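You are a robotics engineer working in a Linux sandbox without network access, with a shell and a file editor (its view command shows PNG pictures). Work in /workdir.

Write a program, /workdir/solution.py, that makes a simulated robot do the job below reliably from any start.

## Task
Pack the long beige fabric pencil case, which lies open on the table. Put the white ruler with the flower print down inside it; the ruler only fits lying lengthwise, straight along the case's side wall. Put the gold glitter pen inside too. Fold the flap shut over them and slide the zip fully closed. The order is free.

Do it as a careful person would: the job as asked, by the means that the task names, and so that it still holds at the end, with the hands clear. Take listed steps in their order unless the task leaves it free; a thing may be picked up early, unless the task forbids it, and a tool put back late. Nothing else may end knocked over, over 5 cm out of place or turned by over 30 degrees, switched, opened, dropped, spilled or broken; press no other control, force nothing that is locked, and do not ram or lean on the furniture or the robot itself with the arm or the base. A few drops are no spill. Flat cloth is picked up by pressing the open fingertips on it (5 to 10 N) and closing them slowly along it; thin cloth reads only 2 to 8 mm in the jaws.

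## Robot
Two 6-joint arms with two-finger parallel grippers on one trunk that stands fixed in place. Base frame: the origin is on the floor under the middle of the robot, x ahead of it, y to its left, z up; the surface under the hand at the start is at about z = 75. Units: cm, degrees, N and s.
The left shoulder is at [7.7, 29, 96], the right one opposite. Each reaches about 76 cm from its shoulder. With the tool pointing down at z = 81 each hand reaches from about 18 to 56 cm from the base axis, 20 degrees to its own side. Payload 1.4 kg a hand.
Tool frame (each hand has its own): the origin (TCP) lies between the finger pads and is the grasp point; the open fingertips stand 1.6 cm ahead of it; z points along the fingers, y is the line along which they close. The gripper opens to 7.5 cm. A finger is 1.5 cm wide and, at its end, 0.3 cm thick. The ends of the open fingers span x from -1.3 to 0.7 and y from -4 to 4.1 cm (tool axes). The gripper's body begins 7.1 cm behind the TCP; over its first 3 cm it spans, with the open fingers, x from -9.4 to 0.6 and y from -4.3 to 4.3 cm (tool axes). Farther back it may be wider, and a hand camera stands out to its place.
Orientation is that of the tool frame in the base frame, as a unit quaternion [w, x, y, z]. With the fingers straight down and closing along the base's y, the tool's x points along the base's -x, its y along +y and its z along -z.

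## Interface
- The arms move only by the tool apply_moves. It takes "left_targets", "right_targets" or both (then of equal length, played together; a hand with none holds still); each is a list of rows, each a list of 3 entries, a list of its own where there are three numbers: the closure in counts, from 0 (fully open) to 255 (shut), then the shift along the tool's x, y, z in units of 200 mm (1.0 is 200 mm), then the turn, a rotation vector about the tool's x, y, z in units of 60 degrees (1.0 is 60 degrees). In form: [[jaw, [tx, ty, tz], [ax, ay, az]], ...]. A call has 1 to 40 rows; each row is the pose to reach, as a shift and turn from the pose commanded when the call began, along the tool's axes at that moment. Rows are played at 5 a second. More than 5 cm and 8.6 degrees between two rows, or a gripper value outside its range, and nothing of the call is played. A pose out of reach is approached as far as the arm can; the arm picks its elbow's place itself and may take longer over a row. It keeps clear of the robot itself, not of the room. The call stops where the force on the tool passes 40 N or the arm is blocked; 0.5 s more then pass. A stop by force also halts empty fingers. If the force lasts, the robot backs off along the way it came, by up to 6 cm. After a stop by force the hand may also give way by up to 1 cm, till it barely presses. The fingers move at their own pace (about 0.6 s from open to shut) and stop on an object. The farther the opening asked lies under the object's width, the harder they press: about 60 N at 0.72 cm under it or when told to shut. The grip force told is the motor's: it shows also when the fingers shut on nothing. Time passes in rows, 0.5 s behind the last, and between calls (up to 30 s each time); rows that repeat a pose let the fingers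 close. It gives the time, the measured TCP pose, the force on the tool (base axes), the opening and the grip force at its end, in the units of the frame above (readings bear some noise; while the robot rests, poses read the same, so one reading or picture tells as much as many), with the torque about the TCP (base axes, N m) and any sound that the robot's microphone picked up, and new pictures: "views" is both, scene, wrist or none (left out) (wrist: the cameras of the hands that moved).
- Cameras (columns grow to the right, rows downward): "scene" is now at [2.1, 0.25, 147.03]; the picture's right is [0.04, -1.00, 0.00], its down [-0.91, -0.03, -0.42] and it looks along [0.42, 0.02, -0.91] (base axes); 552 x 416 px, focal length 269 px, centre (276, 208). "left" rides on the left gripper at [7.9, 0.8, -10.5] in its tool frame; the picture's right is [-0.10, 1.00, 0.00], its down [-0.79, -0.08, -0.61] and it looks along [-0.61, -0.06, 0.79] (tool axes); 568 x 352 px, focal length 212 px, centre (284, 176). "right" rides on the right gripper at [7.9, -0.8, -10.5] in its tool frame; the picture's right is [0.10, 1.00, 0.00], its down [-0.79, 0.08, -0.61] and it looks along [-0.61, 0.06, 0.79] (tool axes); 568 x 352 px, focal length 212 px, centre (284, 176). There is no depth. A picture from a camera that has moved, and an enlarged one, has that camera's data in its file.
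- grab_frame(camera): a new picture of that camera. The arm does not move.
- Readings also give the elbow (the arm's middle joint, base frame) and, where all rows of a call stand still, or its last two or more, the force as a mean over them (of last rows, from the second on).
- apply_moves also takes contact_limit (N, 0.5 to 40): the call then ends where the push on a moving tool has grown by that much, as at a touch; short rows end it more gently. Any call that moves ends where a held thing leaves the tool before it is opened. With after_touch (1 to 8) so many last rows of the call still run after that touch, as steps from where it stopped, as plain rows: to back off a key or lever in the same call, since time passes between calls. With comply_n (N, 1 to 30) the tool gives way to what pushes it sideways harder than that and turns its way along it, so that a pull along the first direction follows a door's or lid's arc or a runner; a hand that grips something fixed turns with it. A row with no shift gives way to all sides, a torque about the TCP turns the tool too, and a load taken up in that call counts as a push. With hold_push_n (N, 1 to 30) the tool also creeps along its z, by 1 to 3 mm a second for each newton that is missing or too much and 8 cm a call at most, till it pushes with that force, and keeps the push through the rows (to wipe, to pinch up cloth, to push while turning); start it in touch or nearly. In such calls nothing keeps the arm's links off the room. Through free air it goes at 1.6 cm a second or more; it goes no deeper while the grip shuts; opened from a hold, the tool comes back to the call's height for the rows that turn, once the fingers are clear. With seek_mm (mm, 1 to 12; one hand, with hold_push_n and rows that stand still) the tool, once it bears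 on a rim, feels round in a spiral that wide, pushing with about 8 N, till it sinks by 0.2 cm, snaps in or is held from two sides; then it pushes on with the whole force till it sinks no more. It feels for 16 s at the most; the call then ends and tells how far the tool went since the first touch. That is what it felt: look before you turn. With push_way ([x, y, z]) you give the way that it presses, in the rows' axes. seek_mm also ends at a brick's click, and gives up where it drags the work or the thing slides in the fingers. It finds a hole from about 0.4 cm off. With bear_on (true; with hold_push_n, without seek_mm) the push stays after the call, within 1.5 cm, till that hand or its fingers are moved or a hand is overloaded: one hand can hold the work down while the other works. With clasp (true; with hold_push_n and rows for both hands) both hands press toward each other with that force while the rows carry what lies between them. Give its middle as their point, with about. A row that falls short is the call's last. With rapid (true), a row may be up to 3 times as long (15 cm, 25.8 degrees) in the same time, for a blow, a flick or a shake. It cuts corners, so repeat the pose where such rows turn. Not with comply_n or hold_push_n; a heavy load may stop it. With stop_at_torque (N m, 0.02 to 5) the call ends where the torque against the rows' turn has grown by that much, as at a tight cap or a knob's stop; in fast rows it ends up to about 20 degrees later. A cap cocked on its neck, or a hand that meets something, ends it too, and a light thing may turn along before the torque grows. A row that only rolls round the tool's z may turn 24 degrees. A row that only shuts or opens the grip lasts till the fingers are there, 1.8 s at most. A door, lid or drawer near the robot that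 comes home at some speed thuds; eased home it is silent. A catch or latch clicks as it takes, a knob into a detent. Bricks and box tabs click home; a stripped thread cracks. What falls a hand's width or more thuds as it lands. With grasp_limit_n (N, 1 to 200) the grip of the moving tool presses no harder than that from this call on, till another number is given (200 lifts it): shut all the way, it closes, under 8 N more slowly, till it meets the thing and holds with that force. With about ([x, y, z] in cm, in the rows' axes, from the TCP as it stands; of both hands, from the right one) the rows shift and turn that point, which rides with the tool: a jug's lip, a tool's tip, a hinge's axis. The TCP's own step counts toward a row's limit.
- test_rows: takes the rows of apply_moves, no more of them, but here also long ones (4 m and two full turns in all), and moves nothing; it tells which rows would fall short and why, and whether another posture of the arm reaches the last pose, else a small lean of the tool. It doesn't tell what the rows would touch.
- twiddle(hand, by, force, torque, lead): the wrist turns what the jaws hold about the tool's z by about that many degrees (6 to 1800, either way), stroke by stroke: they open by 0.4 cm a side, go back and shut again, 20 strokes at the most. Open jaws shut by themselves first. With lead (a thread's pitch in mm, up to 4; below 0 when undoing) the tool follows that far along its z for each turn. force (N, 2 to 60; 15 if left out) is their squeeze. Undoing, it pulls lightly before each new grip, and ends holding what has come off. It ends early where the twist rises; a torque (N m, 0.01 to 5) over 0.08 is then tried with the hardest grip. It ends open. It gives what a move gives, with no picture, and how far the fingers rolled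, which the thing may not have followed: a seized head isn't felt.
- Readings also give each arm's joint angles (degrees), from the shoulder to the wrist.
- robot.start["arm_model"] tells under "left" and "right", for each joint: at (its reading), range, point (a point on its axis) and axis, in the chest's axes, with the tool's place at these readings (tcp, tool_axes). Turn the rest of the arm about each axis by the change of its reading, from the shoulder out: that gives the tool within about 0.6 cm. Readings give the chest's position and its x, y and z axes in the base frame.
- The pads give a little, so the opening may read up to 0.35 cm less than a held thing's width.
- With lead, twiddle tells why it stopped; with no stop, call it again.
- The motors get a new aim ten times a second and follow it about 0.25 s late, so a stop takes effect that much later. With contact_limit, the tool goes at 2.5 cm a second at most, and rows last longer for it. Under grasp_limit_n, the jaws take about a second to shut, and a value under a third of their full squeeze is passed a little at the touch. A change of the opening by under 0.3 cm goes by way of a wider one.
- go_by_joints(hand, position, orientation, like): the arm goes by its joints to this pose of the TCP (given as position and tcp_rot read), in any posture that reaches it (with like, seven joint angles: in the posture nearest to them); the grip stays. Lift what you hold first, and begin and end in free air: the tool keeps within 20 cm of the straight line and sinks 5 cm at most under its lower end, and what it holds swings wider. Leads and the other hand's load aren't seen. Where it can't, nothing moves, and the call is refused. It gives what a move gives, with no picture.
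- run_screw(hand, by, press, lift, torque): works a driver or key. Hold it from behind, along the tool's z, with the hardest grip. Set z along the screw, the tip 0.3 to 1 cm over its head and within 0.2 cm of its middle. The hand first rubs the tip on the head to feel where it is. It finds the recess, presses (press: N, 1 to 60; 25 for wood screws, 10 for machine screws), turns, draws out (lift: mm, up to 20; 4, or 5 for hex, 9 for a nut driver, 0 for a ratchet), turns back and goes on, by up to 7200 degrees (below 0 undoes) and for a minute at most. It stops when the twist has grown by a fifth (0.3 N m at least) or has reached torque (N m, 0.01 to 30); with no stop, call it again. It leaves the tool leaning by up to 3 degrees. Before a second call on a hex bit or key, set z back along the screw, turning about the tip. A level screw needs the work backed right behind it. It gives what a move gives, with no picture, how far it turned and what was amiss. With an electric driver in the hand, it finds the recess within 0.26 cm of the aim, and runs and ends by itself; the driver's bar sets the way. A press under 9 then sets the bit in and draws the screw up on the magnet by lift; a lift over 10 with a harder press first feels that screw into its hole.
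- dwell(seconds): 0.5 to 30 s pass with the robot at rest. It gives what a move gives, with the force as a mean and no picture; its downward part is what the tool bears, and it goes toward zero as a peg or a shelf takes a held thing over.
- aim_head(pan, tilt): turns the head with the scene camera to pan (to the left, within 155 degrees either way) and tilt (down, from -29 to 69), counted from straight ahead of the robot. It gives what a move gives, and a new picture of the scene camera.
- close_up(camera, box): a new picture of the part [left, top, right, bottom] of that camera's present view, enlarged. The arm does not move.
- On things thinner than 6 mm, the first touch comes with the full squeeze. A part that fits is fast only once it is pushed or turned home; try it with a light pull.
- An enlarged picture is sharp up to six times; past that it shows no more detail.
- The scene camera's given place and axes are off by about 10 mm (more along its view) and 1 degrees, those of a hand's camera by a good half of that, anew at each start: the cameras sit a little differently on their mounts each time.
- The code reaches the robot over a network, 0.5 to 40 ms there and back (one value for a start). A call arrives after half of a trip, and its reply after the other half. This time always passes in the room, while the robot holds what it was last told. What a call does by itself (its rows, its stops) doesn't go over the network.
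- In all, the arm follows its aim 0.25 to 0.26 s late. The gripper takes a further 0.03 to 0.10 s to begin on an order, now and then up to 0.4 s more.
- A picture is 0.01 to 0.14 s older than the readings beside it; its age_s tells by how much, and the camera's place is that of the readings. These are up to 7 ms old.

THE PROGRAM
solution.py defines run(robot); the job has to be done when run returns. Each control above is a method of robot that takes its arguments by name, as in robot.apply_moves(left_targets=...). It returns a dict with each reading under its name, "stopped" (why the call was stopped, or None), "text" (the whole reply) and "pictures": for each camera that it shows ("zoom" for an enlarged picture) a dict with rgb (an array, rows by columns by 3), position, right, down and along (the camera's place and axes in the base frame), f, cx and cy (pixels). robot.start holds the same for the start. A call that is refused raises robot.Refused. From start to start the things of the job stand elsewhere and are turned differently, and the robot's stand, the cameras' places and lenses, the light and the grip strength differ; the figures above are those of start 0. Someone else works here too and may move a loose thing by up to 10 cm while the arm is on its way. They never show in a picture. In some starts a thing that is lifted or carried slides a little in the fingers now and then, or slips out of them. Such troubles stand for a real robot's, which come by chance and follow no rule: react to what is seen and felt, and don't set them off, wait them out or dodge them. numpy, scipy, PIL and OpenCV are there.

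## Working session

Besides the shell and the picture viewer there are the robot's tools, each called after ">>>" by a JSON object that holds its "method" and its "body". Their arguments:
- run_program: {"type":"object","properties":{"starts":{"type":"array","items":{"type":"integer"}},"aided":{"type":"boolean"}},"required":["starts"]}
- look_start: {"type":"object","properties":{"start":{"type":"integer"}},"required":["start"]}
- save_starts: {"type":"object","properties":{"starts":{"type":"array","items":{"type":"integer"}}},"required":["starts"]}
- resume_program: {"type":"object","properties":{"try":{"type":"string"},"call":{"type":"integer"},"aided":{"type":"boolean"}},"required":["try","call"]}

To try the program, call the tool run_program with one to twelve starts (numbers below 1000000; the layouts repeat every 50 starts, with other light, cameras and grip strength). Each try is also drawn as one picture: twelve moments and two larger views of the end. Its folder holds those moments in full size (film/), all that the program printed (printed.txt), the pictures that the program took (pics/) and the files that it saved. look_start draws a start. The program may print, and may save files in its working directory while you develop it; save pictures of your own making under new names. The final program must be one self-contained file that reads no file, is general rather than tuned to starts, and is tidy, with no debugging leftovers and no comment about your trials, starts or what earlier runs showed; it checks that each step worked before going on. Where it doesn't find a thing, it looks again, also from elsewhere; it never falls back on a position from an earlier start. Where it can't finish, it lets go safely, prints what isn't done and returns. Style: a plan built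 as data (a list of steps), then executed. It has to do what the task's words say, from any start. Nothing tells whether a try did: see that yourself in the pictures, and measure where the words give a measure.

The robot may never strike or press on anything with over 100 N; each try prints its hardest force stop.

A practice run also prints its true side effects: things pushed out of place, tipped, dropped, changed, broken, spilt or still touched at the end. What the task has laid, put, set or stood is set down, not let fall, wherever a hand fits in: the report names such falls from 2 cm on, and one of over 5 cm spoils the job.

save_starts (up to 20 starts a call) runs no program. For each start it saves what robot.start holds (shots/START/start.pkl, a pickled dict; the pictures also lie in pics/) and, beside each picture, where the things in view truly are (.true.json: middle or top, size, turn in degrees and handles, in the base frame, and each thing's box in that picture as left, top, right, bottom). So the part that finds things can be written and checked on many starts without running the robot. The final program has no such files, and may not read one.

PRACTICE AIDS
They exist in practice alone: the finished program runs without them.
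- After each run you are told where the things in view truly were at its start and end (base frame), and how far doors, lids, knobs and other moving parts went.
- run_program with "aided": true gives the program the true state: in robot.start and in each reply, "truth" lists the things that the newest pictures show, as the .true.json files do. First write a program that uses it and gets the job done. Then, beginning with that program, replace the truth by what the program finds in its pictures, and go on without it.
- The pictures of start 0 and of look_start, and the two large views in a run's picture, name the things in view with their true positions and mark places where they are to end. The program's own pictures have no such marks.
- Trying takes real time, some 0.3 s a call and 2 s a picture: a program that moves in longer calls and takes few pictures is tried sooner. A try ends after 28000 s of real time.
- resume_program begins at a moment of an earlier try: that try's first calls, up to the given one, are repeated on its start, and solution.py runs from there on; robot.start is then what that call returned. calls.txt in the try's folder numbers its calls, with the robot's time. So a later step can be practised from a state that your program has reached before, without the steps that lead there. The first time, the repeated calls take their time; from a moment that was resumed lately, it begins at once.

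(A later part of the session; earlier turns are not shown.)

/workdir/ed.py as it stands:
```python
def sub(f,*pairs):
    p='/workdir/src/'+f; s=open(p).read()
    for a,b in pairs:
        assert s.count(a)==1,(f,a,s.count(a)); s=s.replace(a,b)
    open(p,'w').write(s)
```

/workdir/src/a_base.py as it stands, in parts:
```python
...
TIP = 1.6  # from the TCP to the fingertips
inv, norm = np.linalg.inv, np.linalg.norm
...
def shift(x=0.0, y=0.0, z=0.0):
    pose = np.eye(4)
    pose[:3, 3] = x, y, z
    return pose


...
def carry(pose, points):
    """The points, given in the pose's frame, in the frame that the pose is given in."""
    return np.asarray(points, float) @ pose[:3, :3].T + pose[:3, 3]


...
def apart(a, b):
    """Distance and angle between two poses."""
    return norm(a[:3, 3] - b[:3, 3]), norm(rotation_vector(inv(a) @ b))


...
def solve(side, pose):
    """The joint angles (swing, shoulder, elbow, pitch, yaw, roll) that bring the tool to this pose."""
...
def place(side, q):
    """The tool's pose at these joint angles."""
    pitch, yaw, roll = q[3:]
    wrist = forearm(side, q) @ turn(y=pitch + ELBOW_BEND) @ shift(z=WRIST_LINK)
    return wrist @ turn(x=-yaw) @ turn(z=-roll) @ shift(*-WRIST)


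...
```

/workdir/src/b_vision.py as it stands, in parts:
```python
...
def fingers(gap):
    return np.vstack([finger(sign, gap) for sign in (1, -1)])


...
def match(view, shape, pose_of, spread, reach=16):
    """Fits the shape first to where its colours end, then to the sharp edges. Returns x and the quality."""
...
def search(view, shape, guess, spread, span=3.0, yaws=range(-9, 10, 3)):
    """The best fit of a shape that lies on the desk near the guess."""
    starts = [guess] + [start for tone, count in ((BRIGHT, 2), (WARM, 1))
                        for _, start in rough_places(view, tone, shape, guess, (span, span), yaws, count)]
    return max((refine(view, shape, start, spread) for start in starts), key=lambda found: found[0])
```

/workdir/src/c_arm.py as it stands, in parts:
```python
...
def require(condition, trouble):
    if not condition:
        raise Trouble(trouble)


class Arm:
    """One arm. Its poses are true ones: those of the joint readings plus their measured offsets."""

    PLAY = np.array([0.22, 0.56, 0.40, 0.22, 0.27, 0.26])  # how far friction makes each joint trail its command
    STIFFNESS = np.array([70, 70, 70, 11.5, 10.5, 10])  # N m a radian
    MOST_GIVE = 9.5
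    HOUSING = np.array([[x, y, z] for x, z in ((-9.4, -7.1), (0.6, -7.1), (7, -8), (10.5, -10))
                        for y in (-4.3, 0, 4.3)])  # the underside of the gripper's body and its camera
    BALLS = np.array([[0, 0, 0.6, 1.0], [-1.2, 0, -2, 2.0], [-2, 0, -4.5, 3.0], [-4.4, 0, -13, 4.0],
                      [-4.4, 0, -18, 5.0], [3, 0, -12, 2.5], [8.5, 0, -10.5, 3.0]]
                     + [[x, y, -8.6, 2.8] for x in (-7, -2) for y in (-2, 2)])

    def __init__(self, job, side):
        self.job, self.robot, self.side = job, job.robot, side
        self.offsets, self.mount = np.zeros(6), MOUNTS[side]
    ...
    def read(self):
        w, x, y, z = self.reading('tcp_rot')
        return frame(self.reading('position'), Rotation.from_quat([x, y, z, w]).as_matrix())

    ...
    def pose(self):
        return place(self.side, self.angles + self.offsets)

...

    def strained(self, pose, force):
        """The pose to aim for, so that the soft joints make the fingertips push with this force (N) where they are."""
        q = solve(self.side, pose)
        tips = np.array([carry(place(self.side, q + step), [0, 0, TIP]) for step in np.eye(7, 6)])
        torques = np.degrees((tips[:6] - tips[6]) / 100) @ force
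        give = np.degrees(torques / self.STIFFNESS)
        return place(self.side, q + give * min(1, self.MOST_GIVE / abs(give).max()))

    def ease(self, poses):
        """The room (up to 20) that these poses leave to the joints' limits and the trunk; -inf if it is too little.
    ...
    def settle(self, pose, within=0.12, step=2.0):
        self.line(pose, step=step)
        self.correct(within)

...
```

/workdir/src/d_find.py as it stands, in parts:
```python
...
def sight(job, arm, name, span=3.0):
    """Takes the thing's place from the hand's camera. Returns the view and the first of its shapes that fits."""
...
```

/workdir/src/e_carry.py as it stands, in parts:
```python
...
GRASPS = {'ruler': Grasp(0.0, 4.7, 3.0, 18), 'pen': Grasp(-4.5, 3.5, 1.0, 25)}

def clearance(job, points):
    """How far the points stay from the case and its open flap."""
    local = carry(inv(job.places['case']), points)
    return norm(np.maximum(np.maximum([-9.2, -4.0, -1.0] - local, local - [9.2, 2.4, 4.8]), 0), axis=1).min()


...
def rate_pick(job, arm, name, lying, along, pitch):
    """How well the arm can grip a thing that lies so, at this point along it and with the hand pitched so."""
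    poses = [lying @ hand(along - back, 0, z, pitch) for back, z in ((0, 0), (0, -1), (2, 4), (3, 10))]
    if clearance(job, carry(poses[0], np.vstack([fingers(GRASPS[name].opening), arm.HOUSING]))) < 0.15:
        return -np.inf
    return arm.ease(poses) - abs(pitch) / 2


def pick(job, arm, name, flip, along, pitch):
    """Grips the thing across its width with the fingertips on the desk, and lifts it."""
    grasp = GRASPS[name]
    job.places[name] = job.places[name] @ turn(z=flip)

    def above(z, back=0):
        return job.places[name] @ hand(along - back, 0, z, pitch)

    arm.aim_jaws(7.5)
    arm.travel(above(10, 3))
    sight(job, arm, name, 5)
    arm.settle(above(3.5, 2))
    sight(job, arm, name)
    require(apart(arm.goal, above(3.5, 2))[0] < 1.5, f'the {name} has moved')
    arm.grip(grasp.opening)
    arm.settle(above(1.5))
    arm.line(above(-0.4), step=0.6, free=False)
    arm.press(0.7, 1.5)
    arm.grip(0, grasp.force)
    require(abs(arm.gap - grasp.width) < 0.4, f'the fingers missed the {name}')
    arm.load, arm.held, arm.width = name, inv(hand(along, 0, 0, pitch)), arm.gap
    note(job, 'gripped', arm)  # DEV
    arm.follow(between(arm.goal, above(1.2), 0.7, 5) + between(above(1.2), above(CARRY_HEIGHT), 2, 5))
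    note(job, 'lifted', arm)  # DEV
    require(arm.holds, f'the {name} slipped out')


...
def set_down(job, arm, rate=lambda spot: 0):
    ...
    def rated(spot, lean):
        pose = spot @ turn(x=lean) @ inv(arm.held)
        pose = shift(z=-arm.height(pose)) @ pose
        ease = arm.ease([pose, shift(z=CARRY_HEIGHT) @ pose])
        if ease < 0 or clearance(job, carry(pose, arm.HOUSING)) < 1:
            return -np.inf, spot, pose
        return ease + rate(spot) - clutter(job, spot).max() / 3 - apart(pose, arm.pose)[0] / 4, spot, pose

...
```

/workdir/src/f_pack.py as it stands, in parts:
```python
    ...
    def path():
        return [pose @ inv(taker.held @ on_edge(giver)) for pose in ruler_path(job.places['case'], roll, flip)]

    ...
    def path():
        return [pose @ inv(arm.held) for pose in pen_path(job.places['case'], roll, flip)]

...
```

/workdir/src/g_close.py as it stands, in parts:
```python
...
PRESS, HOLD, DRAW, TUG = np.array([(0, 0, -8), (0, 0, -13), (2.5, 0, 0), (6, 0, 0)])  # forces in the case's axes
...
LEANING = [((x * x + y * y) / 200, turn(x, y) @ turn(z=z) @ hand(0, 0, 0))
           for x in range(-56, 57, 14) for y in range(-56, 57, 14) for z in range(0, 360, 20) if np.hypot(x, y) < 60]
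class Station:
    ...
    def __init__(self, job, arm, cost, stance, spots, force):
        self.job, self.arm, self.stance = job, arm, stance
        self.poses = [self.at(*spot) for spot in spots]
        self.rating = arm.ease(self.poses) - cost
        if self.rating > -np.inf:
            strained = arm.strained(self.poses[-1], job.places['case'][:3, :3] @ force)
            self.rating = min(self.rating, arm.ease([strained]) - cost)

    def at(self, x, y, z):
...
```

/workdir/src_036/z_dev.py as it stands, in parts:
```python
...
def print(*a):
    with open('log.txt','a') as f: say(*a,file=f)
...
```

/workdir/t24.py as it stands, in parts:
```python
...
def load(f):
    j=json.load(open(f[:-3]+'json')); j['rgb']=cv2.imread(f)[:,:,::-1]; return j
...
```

View /workdir/m.png

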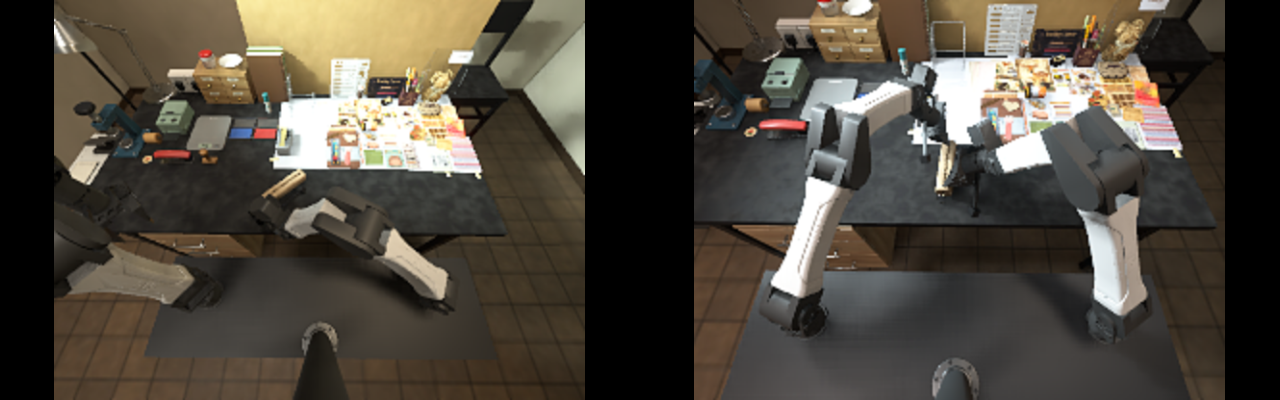

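```bash
cd /workdir && cat > t44.py <<'E'
import sys,re,glob,pickle; sys.path.insert(0,'src')
from h_run import *
np.set_printoptions(precision=1,suppress=True,linewidth=170)
def tag(stance):
    z=-stance[:3,2]; return np.degrees([np.arctan2(z[0],z[2]),np.arctan2(z[1],z[2]),np.arctan2(stance[1,0],stance[0,0])])
def give(side,pose,force):
    q=solve(side,pose); tips=np.array([carry(place(side,q+s),[0,0,TIP]) for s in np.eye(7,6)])
    return np.degrees((np.degrees((tips[:6]-tips[6])/100)@force)/Arm.STIFFNESS),q
rows=[]
for d in sorted(glob.glob('runs/03[2-79]*')+glob.glob('runs/040*')):
    if d.endswith('246'): continue
    L=pickle.load(open(d+'/log.pkl','rb')); S=[e for e in L if e['kind']=='slider']
    lines=open(d+'/log.txt').read().split('\n'); k=-1
    for i,l in enumerate(lines):
        if l.startswith('  slider'): k+=1
        m=re.match(r'stretch \S+ \S+ hold (\S+) room \S+ (\w+) .* holder (\S+) \[lean (\S+) (\S+) cam (\S+)\]',l)
        if m:
            side='left' if m[2]=='right' else 'right'; t=np.array(m.groups()[3:],float)
            st=min((s for _,s in LEANING),key=lambda s:abs((tag(s)-t+180)%360-180).sum())
            g,q=give(side,S[k]['pose']@shift(float(m[1]),0,3.5)@st,HOLD)
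            nxt=' '.join(lines[i+1:i+4]); F=re.search(r'held \[(.*?)\] F (\[.*?\])',nxt)
            rows.append((abs(g).max(),d[5:],t,g,q,'BLOCKED' if 'blocked' in nxt else F and F[2]))
rows.sort(key=lambda r:-r[0]); print(len(rows),np.array([r[0] for r in rows]))
for r in rows[:16]+[r for r in rows[16:] if r[-1]=='BLOCKED']: print(r[1],r[2],'give',r[3],'q',r[4].round(),r[5])
E
python t44.py | tr -s ' '
```

```text
123 [13.7 13.4 11.8 11.7 10.9 10.7 10.6 10.6 10.6 10.3 10.3 10.3 10.1 10.1 10.1 10. 10. 10. 10. 10. 10. 9.9 9.9 9.8 9.8 9.8 9.7 9.7 9.6 9.6 9.6 9.6 9.6
 9.6 9.6 9.5 9.5 9.4 9.4 9.4 9.4 9.4 9.4 9.4 9.4 9.4 9.4 9.3 9.2 9.2 9.1 9.1 9. 8.9 8.9 8.8 8.8 8.7 8.7 8.7 8.5 8.4 8.3 8.3 8.2 8.1
 8.1 8. 7.9 7.8 7.8 7.7 7.7 7.7 7.7 7.7 7.6 7.3 7.2 7.2 7.1 7. 7. 6.8 6.7 6.6 6.6 6.5 6.5 6.5 6.4 6.4 6.2 6. 5.8 5.8 5.7 5.6 5.5
 5.5 5.5 5.3 5.2 5.2 5.2 5.2 5. 5. 4.9 4.8 4.8 4.8 4.7 4.7 4.7 4.5 4.4 4.3 4.3 4.3 4.2 4.2 4. ]
040_start386 [ 50. 50. -42.] give [ 0. 5.4 3.4 13.7 -2.2 2.8] q [ 37. 45. 124. -48. 5. -82.] BLOCKED
034_start228 [ -0. 56. -180.] give [ 0. 4.2 2.7 13.4 -2.1 -2.7] q [ 48. 33. 150. -54. 27. 110.] [0.3, -1.1, 10.5]
040_start370 [ 17. 43. -20.] give [ 0. 6. 3.9 11.8 0.6 2.3] q [ 58. 48. 98. -7. -17. -110.] BLOCKED
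040_start370 [ -0. 56. -180.] give [ 0. 6.2 3.8 11.7 4.1 -2.7] q [ 65. 56. 92. -22. -19. 77.] BLOCKED
035_start234 [ 0. 56. -0.] give [ 0. 4.7 2.1 -2.3 -10.9 2.7] q [31. 68. 58. 50. 56. -4.] [2.4, 1.4, 11.7]
034_start225 [ 17. -43. 5.] give [ 0. 4.5 3.2 10.7 -1.8 -2.2] q [ 49. 27. 134. -20. 23. 97.] [-2.8, -1.3, 13.2]
035_start239 [ 0. -56. 0.] give [ 0. 5.2 2.5 0.3 10.6 -2.7] q [-18. 70. 56. 38. -54. 19.] [-0.9, 1.4, 12.1]
033_start213 [ 34. -45. -155.] give [ 0. 4.2 1.9 -2.3 -10.6 2.5] q [ 9. 57. 79. 41. 50. -17.] [4.7, -0.8, 12.4]
034_start225 [ 34. -45. -155.] give [ 0. 4.7 2.3 0.3 -10.6 2.5] q [ 21. 58. 78. 30. 49. -32.] [-2.1, -0.7, 13.7]
034_start228 [-21. 57. 17.] give [ 0. 4.9 2.5 1.7 -10.3 2.8] q [ 21. 58. 81. 18. 54. -22.] [-1.5, -0.1, 15.0]
035_start240 [ 34. -45. 38.] give [ 0. 4.6 2.1 -1.6 10.3 -2.5] q [-27. 63. 67. 44. -50. 14.] [-5.7, 1.3, 13.9]
033_start222 [ 34. 45. 155.] give [ 0. 4.6 2.3 1.2 10.3 -2.5] q [-16. 54. 86. 22. -48. 37.] [0.9, -0.5, 13.6]
040_start395 [ 34. -45. 38.] give [ 0. 4.6 2. -2.9 10.1 -2.5] q [-33. 67. 59. 55. -50. 6.] [-2.4, 0.7, 14.7]
040_start392 [-34. 45. 25.] give [ 0. 4.1 1.6 -4.4 -10.1 2.5] q [12. 61. 72. 54. 50. -5.] [1.4, 0.2, 11.7]
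036_start244 [ 17. 43. -34.] give [ 0. 4.5 2.1 -1.8 -10.1 2.1] q [ 27. 60. 71. 46. 44. -27.] [-2.6, -0.1, 13.8]
039_start308 [ 42. -0. -113.] give [ 0. 2.5 1.1 -1.6 -10. 1.9] q [ -4. 28. 134. 15. 42. -36.] [-1.1, 0.3, 15.4]
```

```bash
cd /workdir && cat >> t44.py <<'E'
print('----')
out=[]
for r in rows:
    g=r[3]*min(1,9.5/r[0]); d,a=apart(place('left',r[4]),place('left',r[4]+g)); out.append((d,a,r[0],r[1],r[5]))
out.sort(key=lambda o:-o[0])
for o in out[:10]: print(np.array(o[:3]),o[3],o[4])
print(np.array([o[0] for o in out]))
E
python t44.py | sed -n '/----/,$p' | tr -s ' '; grep -h -B3 "was blocked" runs/030_start136/log.txt | grep -v '^--' | cut -c1-140 | head -8
```

```text
----
[11.3 18.1 11.8] 040_start370 BLOCKED
[11.3 16.4 6.6] 040_start386 [1.6, 0.0, 16.0]
[11.3 17.4 11.7] 040_start370 BLOCKED
[10.8 17.3 7.8] 034_start226 [-0.8, -1.2, 14.4]
[10.7 15.6 9. ] 040_start370 [-1.6, -1.4, 16.5]
[10.6 17.1 7.8] 034_start227 [-2.4, 1.6, 16.8]
[10.6 17. 7.7] 040_start361 [-1.1, 0.9, 16.7]
[10.5 16.9 7.7] 037_start277 [-4.9, 3.3, 16.9]
[10.3 16.2 6.4] 040_start368 [-3.7, 1.8, 15.8]
[10.1 16.3 6.8] 035_start238 [-0.9, -1.3, 15.4]
[11.3 11.3 11.3 10.8 10.7 10.6 10.6 10.5 10.3 10.1 9.9 9.9 9.8 9.8 9.7 9.7 9.7 9.6 9.5 9.5 9.4 9.3 9.3 9.3 9.2 9.2 9.2 9.2 9.2 9.2 9.1 9.1 9.1
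 9.1 9. 9. 8.8 8.8 8.7 8.5 8.5 8.4 8.3 8.2 8.2 7.9 7.7 7.7 7.6 7.6 7.5 7.5 7.5 7.4 7.4 7.4 7.4 7.3 7.3 7.2 7. 7. 7. 6.8 6.8 6.7
 6.7 6.7 6.7 6.6 6.6 6.6 6.5 6.5 6.1 6.1 6.1 6.1 6. 6. 6. 6. 6. 6. 5.9 5.9 5.9 5.8 5.7 5.7 5.6 5.6 5.4 5.4 5.3 5.2 5.2 5.2 5.2
 5. 5. 5. 5. 5. 4.9 4.9 4.8 4.8 4.5 4.5 4.4 4.3 4.1 4. 3.9 3.9 3.8 3.8 3.8 3.7 3.7 3.7 3.5]
   >> stopped in row 2 (right hand): the arm was blocked (hand on something outside); the commanded pose is now the measured one []
   >> stopped in row 7 (right hand): the arm was blocked (hand on something outside); the commanded pose is now the measured one []
   >> stopped in row 7 (right hand): the arm was blocked (hand on something outside); the commanded pose is now the measured one []
```

```bash
cd /workdir && python - <<'E'
from ed import sub
sub('c_arm.py',
('    MOST_GIVE = 9.5\n','    MOST_GIVE = 8.8  # a joint that is farther than this from its command may count as blocked\n'),
('''    def strained(self, pose, force):
        """The pose to aim for, so that the soft joints make the fingertips push with this force (N) where they are."""
        q = solve(self.side, pose)
        tips = np.array([carry(place(self.side, q + step), [0, 0, TIP]) for step in np.eye(7, 6)])
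        torques = np.degrees((tips[:6] - tips[6]) / 100) @ force
        give = np.degrees(torques / self.STIFFNESS)
        return place(self.side, q + give * min(1, self.MOST_GIVE / abs(give).max()))
''','''    def give(self, pose, force):
        """How far each soft joint gives way when the fingertips push with this force in this pose."""
        q = solve(self.side, pose)
        tips = np.array([carry(place(self.side, q + step), [0, 0, TIP]) for step in np.eye(7, 6)])
        torques = np.degrees((tips[:6] - tips[6]) / 100) @ force
        return np.degrees(torques / self.STIFFNESS)

    def strained(self, pose, force):
        """The pose to aim for, so that the fingertips push with this force where they are."""
        give = self.give(pose, force)
        return place(self.side, solve(self.side, pose) + give * min(1, self.MOST_GIVE / abs(give).max()))
'''))
sub('g_close.py',
('''            strained = arm.strained(self.poses[-1], job.places['case'][:3, :3] @ force)
            self.rating = min(self.rating, arm.ease([strained]) - cost)
''','''            pose, force = self.poses[-1], job.places['case'][:3, :3] @ force
            weakness = max(abs(arm.give(pose, force)).max() - arm.MOST_GIVE, 0)
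            self.rating = min(self.rating, arm.ease([arm.strained(pose, force)]) - cost) - 2 * weakness
'''))
sub('e_carry.py',
('''def clearance(job, points):
    """How far the points stay from the case and its open flap."""
    local = carry(inv(job.places['case']), points)
''','''def clearance(job, pose, gap):
    """How far a hand in this pose, with its jaws at this gap, stays from the case and its open flap."""
    local = carry(inv(job.places['case']) @ pose, np.vstack([fingers(gap), Arm.HOUSING]))
'''),
('''    if clearance(job, carry(poses[0], np.vstack([fingers(GRASPS[name].opening), arm.HOUSING]))) < 0.15:
        return -np.inf
    return arm.ease(poses) - abs(pitch) / 2
''','''    room = clearance(job, poses[0], GRASPS[name].opening)
    return arm.ease(poses) - abs(pitch) / 2 - 6 * max(1.5 - room, 0) if room > 0.15 else -np.inf
'''),
('''    arm.settle(above(3.5, 2))
    sight(job, arm, name)
    require(apart(arm.goal, above(3.5, 2))[0] < 1.5, f'the {name} has moved')
''','''    hover = (3.5, 2) if clearance(job, above(3.5, 2), 7.5) > 1.5 else (6.5, 1)
    print('hover', hover, round(clearance(job, above(3.5, 2), 7.5), 1), round(clearance(job, above(0), grasp.opening), 1))  # DEV
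    arm.settle(above(*hover))
    sight(job, arm, name)
    require(apart(arm.goal, above(*hover))[0] < 1.5, f'the {name} has moved')
'''),
('''        if ease < 0 or clearance(job, carry(pose, arm.HOUSING)) < 1:''','''        if ease < 0 or clearance(job, pose, arm.gap) < 1:'''))
E
cat > t45.py <<'E'
import sys,glob,pickle; sys.path.insert(0,'src')
from h_run import *
class J: pass
res={}
for d in sorted(glob.glob('runs/03[2-79]*')+glob.glob('runs/040*')):
    L=pickle.load(open(d+'/log.pkl','rb')); s=int(d.split('start')[1])
    case=[e for e in L if e.get('name')=='case'][0]['pose']; j=J(); j.places={'case':case}
    for n in ('ruler','pen'):
        E=[e for e in L if e['kind']=='sight' and e['name']==n]
        c=min(clearance(j,e['tool'],7.5) for e in E)
        if c<2.5: print(s,s%50,n,round(c,1))
E
python t45.py; python build.py
```

```text
201 1 pen 2.1
204 4 pen 1.5
205 5 ruler 1.6
209 9 ruler 0.0
212 12 pen 1.5
243 43 pen 0.5
264 14 pen 0.5
351 1 pen 2.1
368 18 pen 0.9
370 20 ruler 1.8
```

>>> {"method": "run_program", "body": {"starts": [420,436,409,443,414,418,428,425,470,486], "aided": true}}

```text
start 420: the program ran to its end; ended at 522 s after 392 calls; force stops 0; side effects: pencil case was pushed out of place; picture: runs/041_start420/film.png
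truly, at the start (base frame, cm): floral ruler middle [48.3, 28.2, 75.1], turned 105.0 degrees; pencil case top [47.6, 15.6, 75.3], turned 125.0 degrees; glitter pen middle [42.3, -17.8, 75.6], turned -12.0 degrees; pencil case flap middle [50.2, 17.4, 78.9], turned to 110.0 degrees (shut 0.0, open 110.0); key ring middle [41.5, 24.8, 76.9], turned to -0.2 degrees (shut -5.0, open 110.0); pencil case middle [47.6, 15.6, 77.0], turned 125.0 degrees; rubber stamp middle [60.0, 49.0, 78.9], turned -90.0 degrees; zebra bookmark middle [63.3, -12.2, 76.5], turned -90.0 degrees; bird bookmark middle [65.2, -6.6, 76.5], turned -90.0 degrees
truly, at the end (base frame, cm): pencil case top [45.9, 6.4, 75.3], turned 168.0 degrees; pencil case flap middle [46.2, 7.6, 78.7], turned to -0.0 degrees (shut 0.0, open 110.0); pencil case zip middle [37.6, 8.1, 79.5], slid to 0.0 (shut 0.0, open 16.0)
truly, parts that move: pencil case flap turns from 0 (shut) to 110 (open) degrees: 110 at the start, 0 to 110 on the way, -0 at the end; key ring turns from -5 (shut) to 110 (open) degrees: -0.2 at the start, -5 to 110 on the way, -5 at the end; pencil case zip slides from 0 (shut) to 160 (open) mm: 160 at the start, -0 to 160 on the way, 0 at the end; pen button slides from 0 (shut) to 4 (open) mm: -0 at the start, -0 to -0 on the way, -0 at the end; letter scale tare button slides from 0 (shut) to 2 (open) mm: -0 at the start, -0 to -0 on the way, -0 at the end; stapler arm turns from 0 (shut) to 9 (open) degrees: -0 at the start, -0 to -0 on the way, -0 at the end
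[147] pack_ruler: the case is not where it was
[215] pack_ruler: the ruler does not go in

start 436: the program ran to its end; ended at 361 s after 243 calls; force stops 0; side effects: none; picture: runs/041_start436/film.png
truly, at the start (base frame, cm): floral ruler middle [41.9, 24.0, 75.1], turned -31.0 degrees; pencil case top [51.7, 3.9, 75.3], turned 177.0 degrees; glitter pen middle [44.9, -9.1, 75.6], turned 109.0 degrees; pencil case flap middle [51.9, 7.1, 78.9], turned to 110.0 degrees (shut 0.0, open 110.0); key ring middle [40.6, 4.9, 76.9], turned to -0.2 degrees (shut -5.0, open 110.0); pencil case middle [51.7, 3.9, 77.0], turned 177.0 degrees; zebra bookmark middle [68.3, -17.2, 76.5], turned -90.0 degrees
truly, at the end (base frame, cm): pencil case top [51.4, 4.2, 75.3], turned 176.0 degrees; pencil case flap middle [51.5, 5.5, 78.7], turned to -0.0 degrees (shut 0.0, open 110.0); pencil case zip middle [43.0, 4.7, 79.5], slid to -0.0 (shut 0.0, open 16.0)
truly, parts that move: pencil case flap turns from 0 (shut) to 110 (open) degrees: 110 at the start, -0 to 110 on the way, -0 at the end; key ring turns from -5 (shut) to 110 (open) degrees: -0.2 at the start, -3.8 to -0.2 on the way, -3.8 at the end; pencil case zip slides from 0 (shut) to 160 (open) mm: 160 at the start, -0 to 160 on the way, -0 at the end; pen button slides from 0 (shut) to 4 (open) mm: -0 at the start, -0 to -0 on the way, -0 at the end; letter scale tare button slides from 0 (shut) to 2 (open) mm: -0 at the start, -0 to -0 on the way, -0 at the end; stapler arm turns from 0 (shut) to 9 (open) degrees: -0 at the start, -0 to -0 on the way, -0 at the end

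start 409: the program ran to its end; ended at 354 s after 247 calls; force stops 0; side effects: none; picture: runs/041_start409/film.png
truly, at the start (base frame, cm): floral ruler middle [43.4, -2.9, 75.1], turned -7.0 degrees; pencil case top [50.1, 3.3, 75.3], turned 83.0 degrees; glitter pen middle [37.2, -30.9, 75.6], turned 96.0 degrees; pencil case flap middle [53.3, 2.9, 78.9], turned to 110.0 degrees (shut 0.0, open 110.0); pencil case middle [50.1, 3.3, 77.0], turned 83.0 degrees; key ring middle [51.8, 14.3, 76.9], turned to -0.2 degrees (shut -5.0, open 110.0); bird bookmark middle [65.2, -16.5, 76.5], turned -90.0 degrees; wrapped notebook middle [67.4, -20.1, 75.8], turned -90.0 degrees
truly, at the end (base frame, cm): floral ruler middle [49.2, 3.9, 75.4], turned -6.0 degrees; pencil case top [49.7, 3.6, 75.3], turned 84.0 degrees; pencil case flap middle [50.9, 3.4, 78.7], turned to 1.6 degrees (shut 0.0, open 110.0); pencil case zip middle [50.5, 12.0, 79.5], slid to 0.0 (shut 0.0, open 16.0)
truly, parts that move: pencil case flap turns from 0 (shut) to 110 (open) degrees: 110 at the start, -0 to 110 on the way, 1.6 at the end; key ring turns from -5 (shut) to 110 (open) degrees: -0.2 at the start, -3.8 to -0.2 on the way, -3.8 at the end; stapler arm turns from 0 (shut) to 9 (open) degrees: -0 at the start, -0 to -0 on the way, -0 at the end; pencil case zip slides from 0 (shut) to 160 (open) mm: 160 at the start, -0 to 160 on the way, 0 at the end; pen button slides from 0 (shut) to 4 (open) mm: -0 at the start, -0 to -0 on the way, -0 at the end; letter scale tare button slides from 0 (shut) to 2 (open) mm: -0 at the start, -0 to -0 on the way, -0 at the end

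start 443: the program ran to its end; ended at 366 s after 258 calls; force stops 0; side effects: none; picture: runs/041_start443/film.png
truly, at the start (base frame, cm): floral ruler middle [32.5, 8.4, 75.1], turned 37.0 degrees; pencil case top [46.7, 6.3, 75.3], turned -81.0 degrees; glitter pen middle [39.5, -23.6, 75.6], turned -59.0 degrees; pencil case flap middle [43.6, 5.8, 78.9], turned to 110.0 degrees (shut 0.0, open 110.0); pencil case middle [46.7, 6.3, 77.0], turned -81.0 degrees; key ring middle [48.1, -4.7, 76.9], turned to -0.2 degrees (shut -5.0, open 110.0); zebra bookmark middle [58.3, -12.2, 76.5], turned -90.0 degrees; wrapped craft mat middle [58.1, -23.9, 75.1], turned -91.0 degrees; bird bookmark middle [60.2, -6.6, 76.5], turned -90.0 degrees; wrapped notebook middle [62.4, -10.1, 75.8], turned -90.0 degrees; bear sticky note pack middle [57.6, -33.0, 75.2], turned -90.0 degrees; pencil middle [64.2, -18.4, 75.4], turned -180.0 degrees; tape dispenser middle [66.0, 16.5, 78.6], turned -4.0 degrees; glue tape roller middle [64.8, -23.3, 75.7], turned -90.0 degrees; heart corner bookmark middle [68.1, -13.6, 76.6], turned -90.0 degrees
truly, at the end (base frame, cm): pencil case top [46.4, 5.8, 75.3], turned -81.0 degrees; pencil case flap middle [45.2, 5.6, 78.7], turned to -0.0 degrees (shut 0.0, open 110.0); pencil case zip middle [47.8, -2.5, 79.5], slid to 0.0 (shut 0.0, open 16.0); rubber stamp middle [55.0, 49.0, 78.9], turned -90.0 degrees; stapler arm middle [55.5, 63.8, 79.1], turned to -0.0 degrees (shut 0.0, open 9.0); stapler middle [55.5, 64.0, 76.6], turned -84.0 degrees; clear sticky note pack middle [56.7, -53.0, 75.2], turned -90.0 degrees
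truly, parts that move: pencil case flap turns from 0 (shut) to 110 (open) degrees: 110 at the start, -0 to 110 on the way, -0 at the end; key ring turns from -5 (shut) to 110 (open) degrees: -0.2 at the start, -3.8 to -0.2 on the way, -3.8 at the end; stapler arm turns from 0 (shut) to 9 (open) degrees: -0 at the start, -0 to -0 on the way, -0 at the end; pencil case zip slides from 0 (shut) to 160 (open) mm: 160 at the start, -0 to 160 on the way, 0 at the end; pen button slides from 0 (shut) to 4 (open) mm: -0 at the start, -0 to -0 on the way, -0 at the end; letter scale tare button slides from 0 (shut) to 2 (open) mm: -0 at the start, -0 to -0 on the way, -0 at the end

start 414: the program ran to its end; ended at 350 s after 238 calls; force stops 0; side effects: none; picture: runs/041_start414/film.png
truly, at the start (base frame, cm): floral ruler middle [33.4, 8.2, 75.1], turned -33.0 degrees; pencil case top [46.5, 8.3, 75.3], turned -120.0 degrees; glitter pen middle [49.3, -8.3, 75.6], turned -34.0 degrees; pencil case flap middle [43.8, 9.9, 78.9], turned to 110.0 degrees (shut 0.0, open 110.0); pencil case middle [46.5, 8.3, 77.0], turned -120.0 degrees; key ring middle [40.6, -1.1, 76.9], turned to -0.2 degrees (shut -5.0, open 110.0); rubber stamp middle [60.0, 39.0, 78.9], turned -90.0 degrees
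truly, at the end (base frame, cm): floral ruler middle [46.1, 7.6, 75.4], turned 152.0 degrees; pencil case top [46.8, 7.7, 75.3], turned -118.0 degrees; pencil case flap middle [45.7, 8.3, 78.7], turned to -0.0 degrees (shut 0.0, open 110.0); pencil case zip middle [42.8, 0.2, 79.5], slid to 0.0 (shut 0.0, open 16.0)
truly, parts that move: pencil case flap turns from 0 (shut) to 110 (open) degrees: 110 at the start, 0 to 110 on the way, -0 at the end; key ring turns from -5 (shut) to 110 (open) degrees: -0.2 at the start, -3.7 to -0.2 on the way, -3.7 at the end; stapler arm turns from 0 (shut) to 9 (open) degrees: -0 at the start, -0 to -0 on the way, -0 at the end; pencil case zip slides from 0 (shut) to 160 (open) mm: 160 at the start, -0 to 160 on the way, 0 at the end; pen button slides from 0 (shut) to 4 (open) mm: -0 at the start, -0 to -0 on the way, -0 at the end; letter scale tare button slides from 0 (shut) to 2 (open) mm: -0 at the start, -0 to -0 on the way, -0 at the end; top pedestal drawer slides from 0 (shut) to 455 (open) mm: 0 at the start, 0 to 0 on the way, 0 at the end

start 418: the program ran to its end; ended at 396 s after 283 calls; force stops 0; side effects: none; picture: runs/041_start418/film.png
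truly, at the start (base frame, cm): floral ruler middle [37.6, 21.3, 75.1], turned -79.0 degrees; pencil case top [51.9, -10.2, 75.3], turned -86.0 degrees; glitter pen middle [43.3, -9.3, 75.6], turned 91.0 degrees; pencil case flap middle [48.7, -10.5, 78.9], turned to 110.0 degrees (shut 0.0, open 110.0); key ring middle [52.4, -21.3, 76.9], turned to -0.2 degrees (shut -5.0, open 110.0); pencil case middle [51.9, -10.2, 77.0], turned -86.0 degrees; zebra bookmark middle [63.3, -22.2, 76.5], turned -90.0 degrees; wrapped craft mat middle [63.1, -33.9, 75.1], turned -91.0 degrees; bird bookmark middle [65.2, -16.6, 76.5], turned -90.0 degrees; wrapped notebook middle [67.4, -20.1, 75.8], turned -90.0 degrees; bear sticky note pack middle [62.6, -43.0, 75.2], turned -90.0 degrees; pencil middle [69.2, -28.4, 75.4], turned -180.0 degrees
truly, at the end (base frame, cm): floral ruler middle [51.9, -10.7, 75.4], turned -176.0 degrees; pencil case top [52.4, -10.6, 75.3], turned -85.0 degrees; pencil case flap middle [51.2, -10.7, 78.7], turned to -0.0 degrees (shut 0.0, open 110.0); pencil case zip middle [53.1, -19.0, 79.5], slid to 0.0 (shut 0.0, open 16.0)
truly, parts that move: pencil case flap turns from 0 (shut) to 110 (open) degrees: 110 at the start, -0 to 110 on the way, -0 at the end; key ring turns from -5 (shut) to 110 (open) degrees: -0.2 at the start, -3.8 to -0.2 on the way, -3.8 at the end; stapler arm turns from 0 (shut) to 9 (open) degrees: -0 at the start, -0 to -0 on the way, -0 at the end; pencil case zip slides from 0 (shut) to 160 (open) mm: 160 at the start, -0 to 160 on the way, 0 at the end; pen button slides from 0 (shut) to 4 (open) mm: -0 at the start, -0 to -0 on the way, -0 at the end
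[104] pack_ruler: the left arm stopped short: stopped in row 6 (left hand): the held thing left the tool; the commande

start 428: the program ran to its end; ended at 452 s after 327 calls; force stops 0; side effects: none; picture: runs/041_start428/film.png
truly, at the start (base frame, cm): floral ruler middle [47.6, 26.9, 75.1], turned 106.0 degrees; pencil case top [38.1, 3.2, 75.3], turned 172.0 degrees; glitter pen middle [31.6, -14.2, 75.6], turned -121.0 degrees; pencil case flap middle [38.5, 6.3, 78.9], turned to 110.0 degrees (shut 0.0, open 110.0); key ring middle [27.2, 5.1, 76.9], turned to -0.2 degrees (shut -5.0, open 110.0); pencil case middle [38.1, 3.2, 77.0], turned 172.0 degrees; zebra bookmark middle [58.3, -12.1, 76.5], turned -90.0 degrees; rubber stamp middle [55.0, 49.0, 78.9], turned -90.0 degrees; bird bookmark middle [60.2, -6.5, 76.5], turned -90.0 degrees; stapler arm middle [55.5, 63.9, 79.1], turned to -0.0 degrees (shut 0.0, open 9.0); wrapped notebook middle [62.4, -10.1, 75.8], turned -90.0 degrees; wrapped craft mat middle [58.1, -23.9, 75.1], turned -91.0 degrees; stapler middle [55.5, 64.0, 76.6], turned -84.0 degrees
truly, at the end (base frame, cm): pencil case top [37.4, 3.4, 75.3], turned 176.0 degrees; pencil case flap middle [37.5, 4.6, 78.7], turned to -0.0 degrees (shut 0.0, open 110.0); pencil case zip middle [29.0, 4.0, 79.5], slid to 0.0 (shut 0.0, open 16.0); clear sticky note pack middle [56.7, -53.0, 75.2], turned -90.0 degrees
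truly, parts that move: pencil case flap turns from 0 (shut) to 110 (open) degrees: 110 at the start, -0 to 110 on the way, -0 at the end; key ring turns from -5 (shut) to 110 (open) degrees: -0.2 at the start, -5 to -0.2 on the way, -5 at the end; stapler arm turns from 0 (shut) to 9 (open) degrees: -0 at the start, -0 to -0 on the way, -0 at the end; pencil case zip slides from 0 (shut) to 160 (open) mm: 160 at the start, -0 to 160 on the way, 0 at the end; pen button slides from 0 (shut) to 4 (open) mm: -0 at the start, -0 to -0 on the way, -0 at the end; letter scale tare button slides from 0 (shut) to 2 (open) mm: -0 at the start, -0 to -0 on the way, -0 at the end
[143] pack_pen: the pen is not where it was
[209] fold_flap: the left arm stopped short: stopped in row 1 (left hand): the held thing left the tool; the commande

start 425: the program ran to its end; ended at 380 s after 255 calls; force stops 0; side effects: none; picture: runs/041_start425/film.png
truly, at the start (base frame, cm): floral ruler middle [39.8, 22.2, 75.1], turned 64.0 degrees; pencil case top [37.6, 3.3, 75.3], turned -25.0 degrees; glitter pen middle [42.2, -13.5, 75.6], turned 74.0 degrees; pencil case flap middle [36.3, 0.4, 78.9], turned to 110.0 degrees (shut 0.0, open 110.0); pencil case zip middle [30.7, 6.5, 79.5], slid to 16.0 (shut 0.0, open 16.0); pencil case middle [37.6, 3.3, 77.0], turned -25.0 degrees; key ring middle [47.5, -1.7, 76.9], turned to -0.2 degrees (shut -5.0, open 110.0); rubber stamp middle [60.0, 44.0, 78.9], turned -90.0 degrees; stapler arm middle [60.5, 58.8, 79.1], turned to -0.0 degrees (shut 0.0, open 9.0); stapler middle [60.5, 59.0, 76.6], turned -84.0 degrees
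truly, at the end (base frame, cm): pencil case top [37.2, 3.0, 75.3], turned -26.0 degrees; pencil case flap middle [36.7, 1.9, 78.7], turned to -0.0 degrees (shut 0.0, open 110.0); pencil case zip middle [44.8, -0.7, 79.5], slid to 0.0 (shut 0.0, open 16.0)
truly, parts that move: pencil case flap turns from 0 (shut) to 110 (open) degrees: 110 at the start, -0 to 110 on the way, -0 at the end; pencil case zip slides from 0 (shut) to 160 (open) mm: 160 at the start, -0 to 160 on the way, 0 at the end; key ring turns from -5 (shut) to 110 (open) degrees: -0.2 at the start, -3.3 to -0.2 on the way, -3.3 at the end; stapler arm turns from 0 (shut) to 9 (open) degrees: -0 at the start, -0 to -0 on the way, -0 at the end; pen button slides from 0 (shut) to 4 (open) mm: -0 at the start, -0 to -0 on the way, -0 at the end; letter scale tare button slides from 0 (shut) to 2 (open) mm: -0 at the start, -0 to -0 on the way, -0 at the end

start 470: the program ran to its end; ended at 491 s after 346 calls; force stops 0; side effects: none; picture: runs/041_start470/film.png
truly, at the start (base frame, cm): floral ruler middle [48.3, 28.2, 75.1], turned 105.0 degrees; pencil case top [47.6, 15.6, 75.3], turned 125.0 degrees; glitter pen middle [42.3, -17.8, 75.6], turned -12.0 degrees; pencil case flap middle [50.2, 17.4, 78.9], turned to 110.0 degrees (shut 0.0, open 110.0); key ring middle [41.5, 24.8, 76.9], turned to -0.2 degrees (shut -5.0, open 110.0); pencil case middle [47.6, 15.6, 77.0], turned 125.0 degrees; rubber stamp middle [60.0, 49.0, 78.9], turned -90.0 degrees; zebra bookmark middle [63.3, -12.2, 76.5], turned -90.0 degrees; bird bookmark middle [65.2, -6.6, 76.5], turned -90.0 degrees
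truly, at the end (base frame, cm): floral ruler middle [43.9, 11.8, 75.4], turned -117.0 degrees; pencil case top [44.2, 12.1, 75.3], turned 153.0 degrees; pencil case flap middle [44.8, 13.2, 78.7], turned to -0.0 degrees (shut 0.0, open 110.0); pencil case zip middle [36.7, 15.9, 79.5], slid to 0.0 (shut 0.0, open 16.0); key ring middle [34.6, 17.4, 76.7], turned to -5.0 degrees (shut -5.0, open 110.0); rubber stamp middle [60.0, 49.0, 78.9], turned -90.0 degrees; stapler arm middle [60.5, 63.8, 79.1], turned to -0.0 degrees (shut 0.0, open 9.0)
truly, parts that move: pencil case flap turns from 0 (shut) to 110 (open) degrees: 110 at the start, -0 to 110 on the way, -0 at the end; key ring turns from -5 (shut) to 110 (open) degrees: -0.2 at the start, -5 to 110 on the way, -5 at the end; pencil case zip slides from 0 (shut) to 160 (open) mm: 160 at the start, -0 to 160 on the way, 0 at the end; pen button slides from 0 (shut) to 4 (open) mm: -0 at the start, -0 to -0 on the way, -0 at the end; stapler arm turns from 0 (shut) to 9 (open) degrees: -0 at the start, -0 to -0 on the way, -0 at the end; letter scale tare button slides from 0 (shut) to 2 (open) mm: -0 at the start, -0 to -0 on the way, -0 at the end
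[147] pack_ruler: the case is not where it was
[238] pack_pen: the pen is not where it was

start 486: the program ran to its end; ended at 356 s after 242 calls; force stops 0; side effects: none; picture: runs/041_start486/film.png
truly, at the start (base frame, cm): floral ruler middle [41.9, 24.0, 75.1], turned -31.0 degrees; pencil case top [51.7, 3.9, 75.3], turned 177.0 degrees; glitter pen middle [44.9, -9.1, 75.6], turned 109.0 degrees; pencil case flap middle [51.9, 7.1, 78.9], turned to 110.0 degrees (shut 0.0, open 110.0); key ring middle [40.6, 4.9, 76.9], turned to -0.2 degrees (shut -5.0, open 110.0); pencil case middle [51.7, 3.9, 77.0], turned 177.0 degrees; rubber stamp middle [65.0, 44.0, 78.9], turned -90.0 degrees
truly, at the end (base frame, cm): pencil case top [51.5, 4.1, 75.3], turned 176.0 degrees; pencil case flap middle [51.6, 5.3, 78.7], turned to -0.0 degrees (shut 0.0, open 110.0); pencil case zip middle [43.1, 4.6, 79.5], slid to 0.0 (shut 0.0, open 16.0)
truly, parts that move: pencil case flap turns from 0 (shut) to 110 (open) degrees: 110 at the start, -0 to 110 on the way, -0 at the end; key ring turns from -5 (shut) to 110 (open) degrees: -0.2 at the start, -3.7 to -0.2 on the way, -3.7 at the end; pencil case zip slides from 0 (shut) to 160 (open) mm: 160 at the start, -0 to 160 on the way, 0 at the end; pen button slides from 0 (shut) to 4 (open) mm: -0 at the start, -0 to -0 on the way, -0 at the end; letter scale tare button slides from 0 (shut) to 2 (open) mm: -0 at the start, -0 to -0 on the way, -0 at the end; stapler arm turns from 0 (shut) to 9 (open) degrees: -0 at the start, -0 to -0 on the way, -0 at the end
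```

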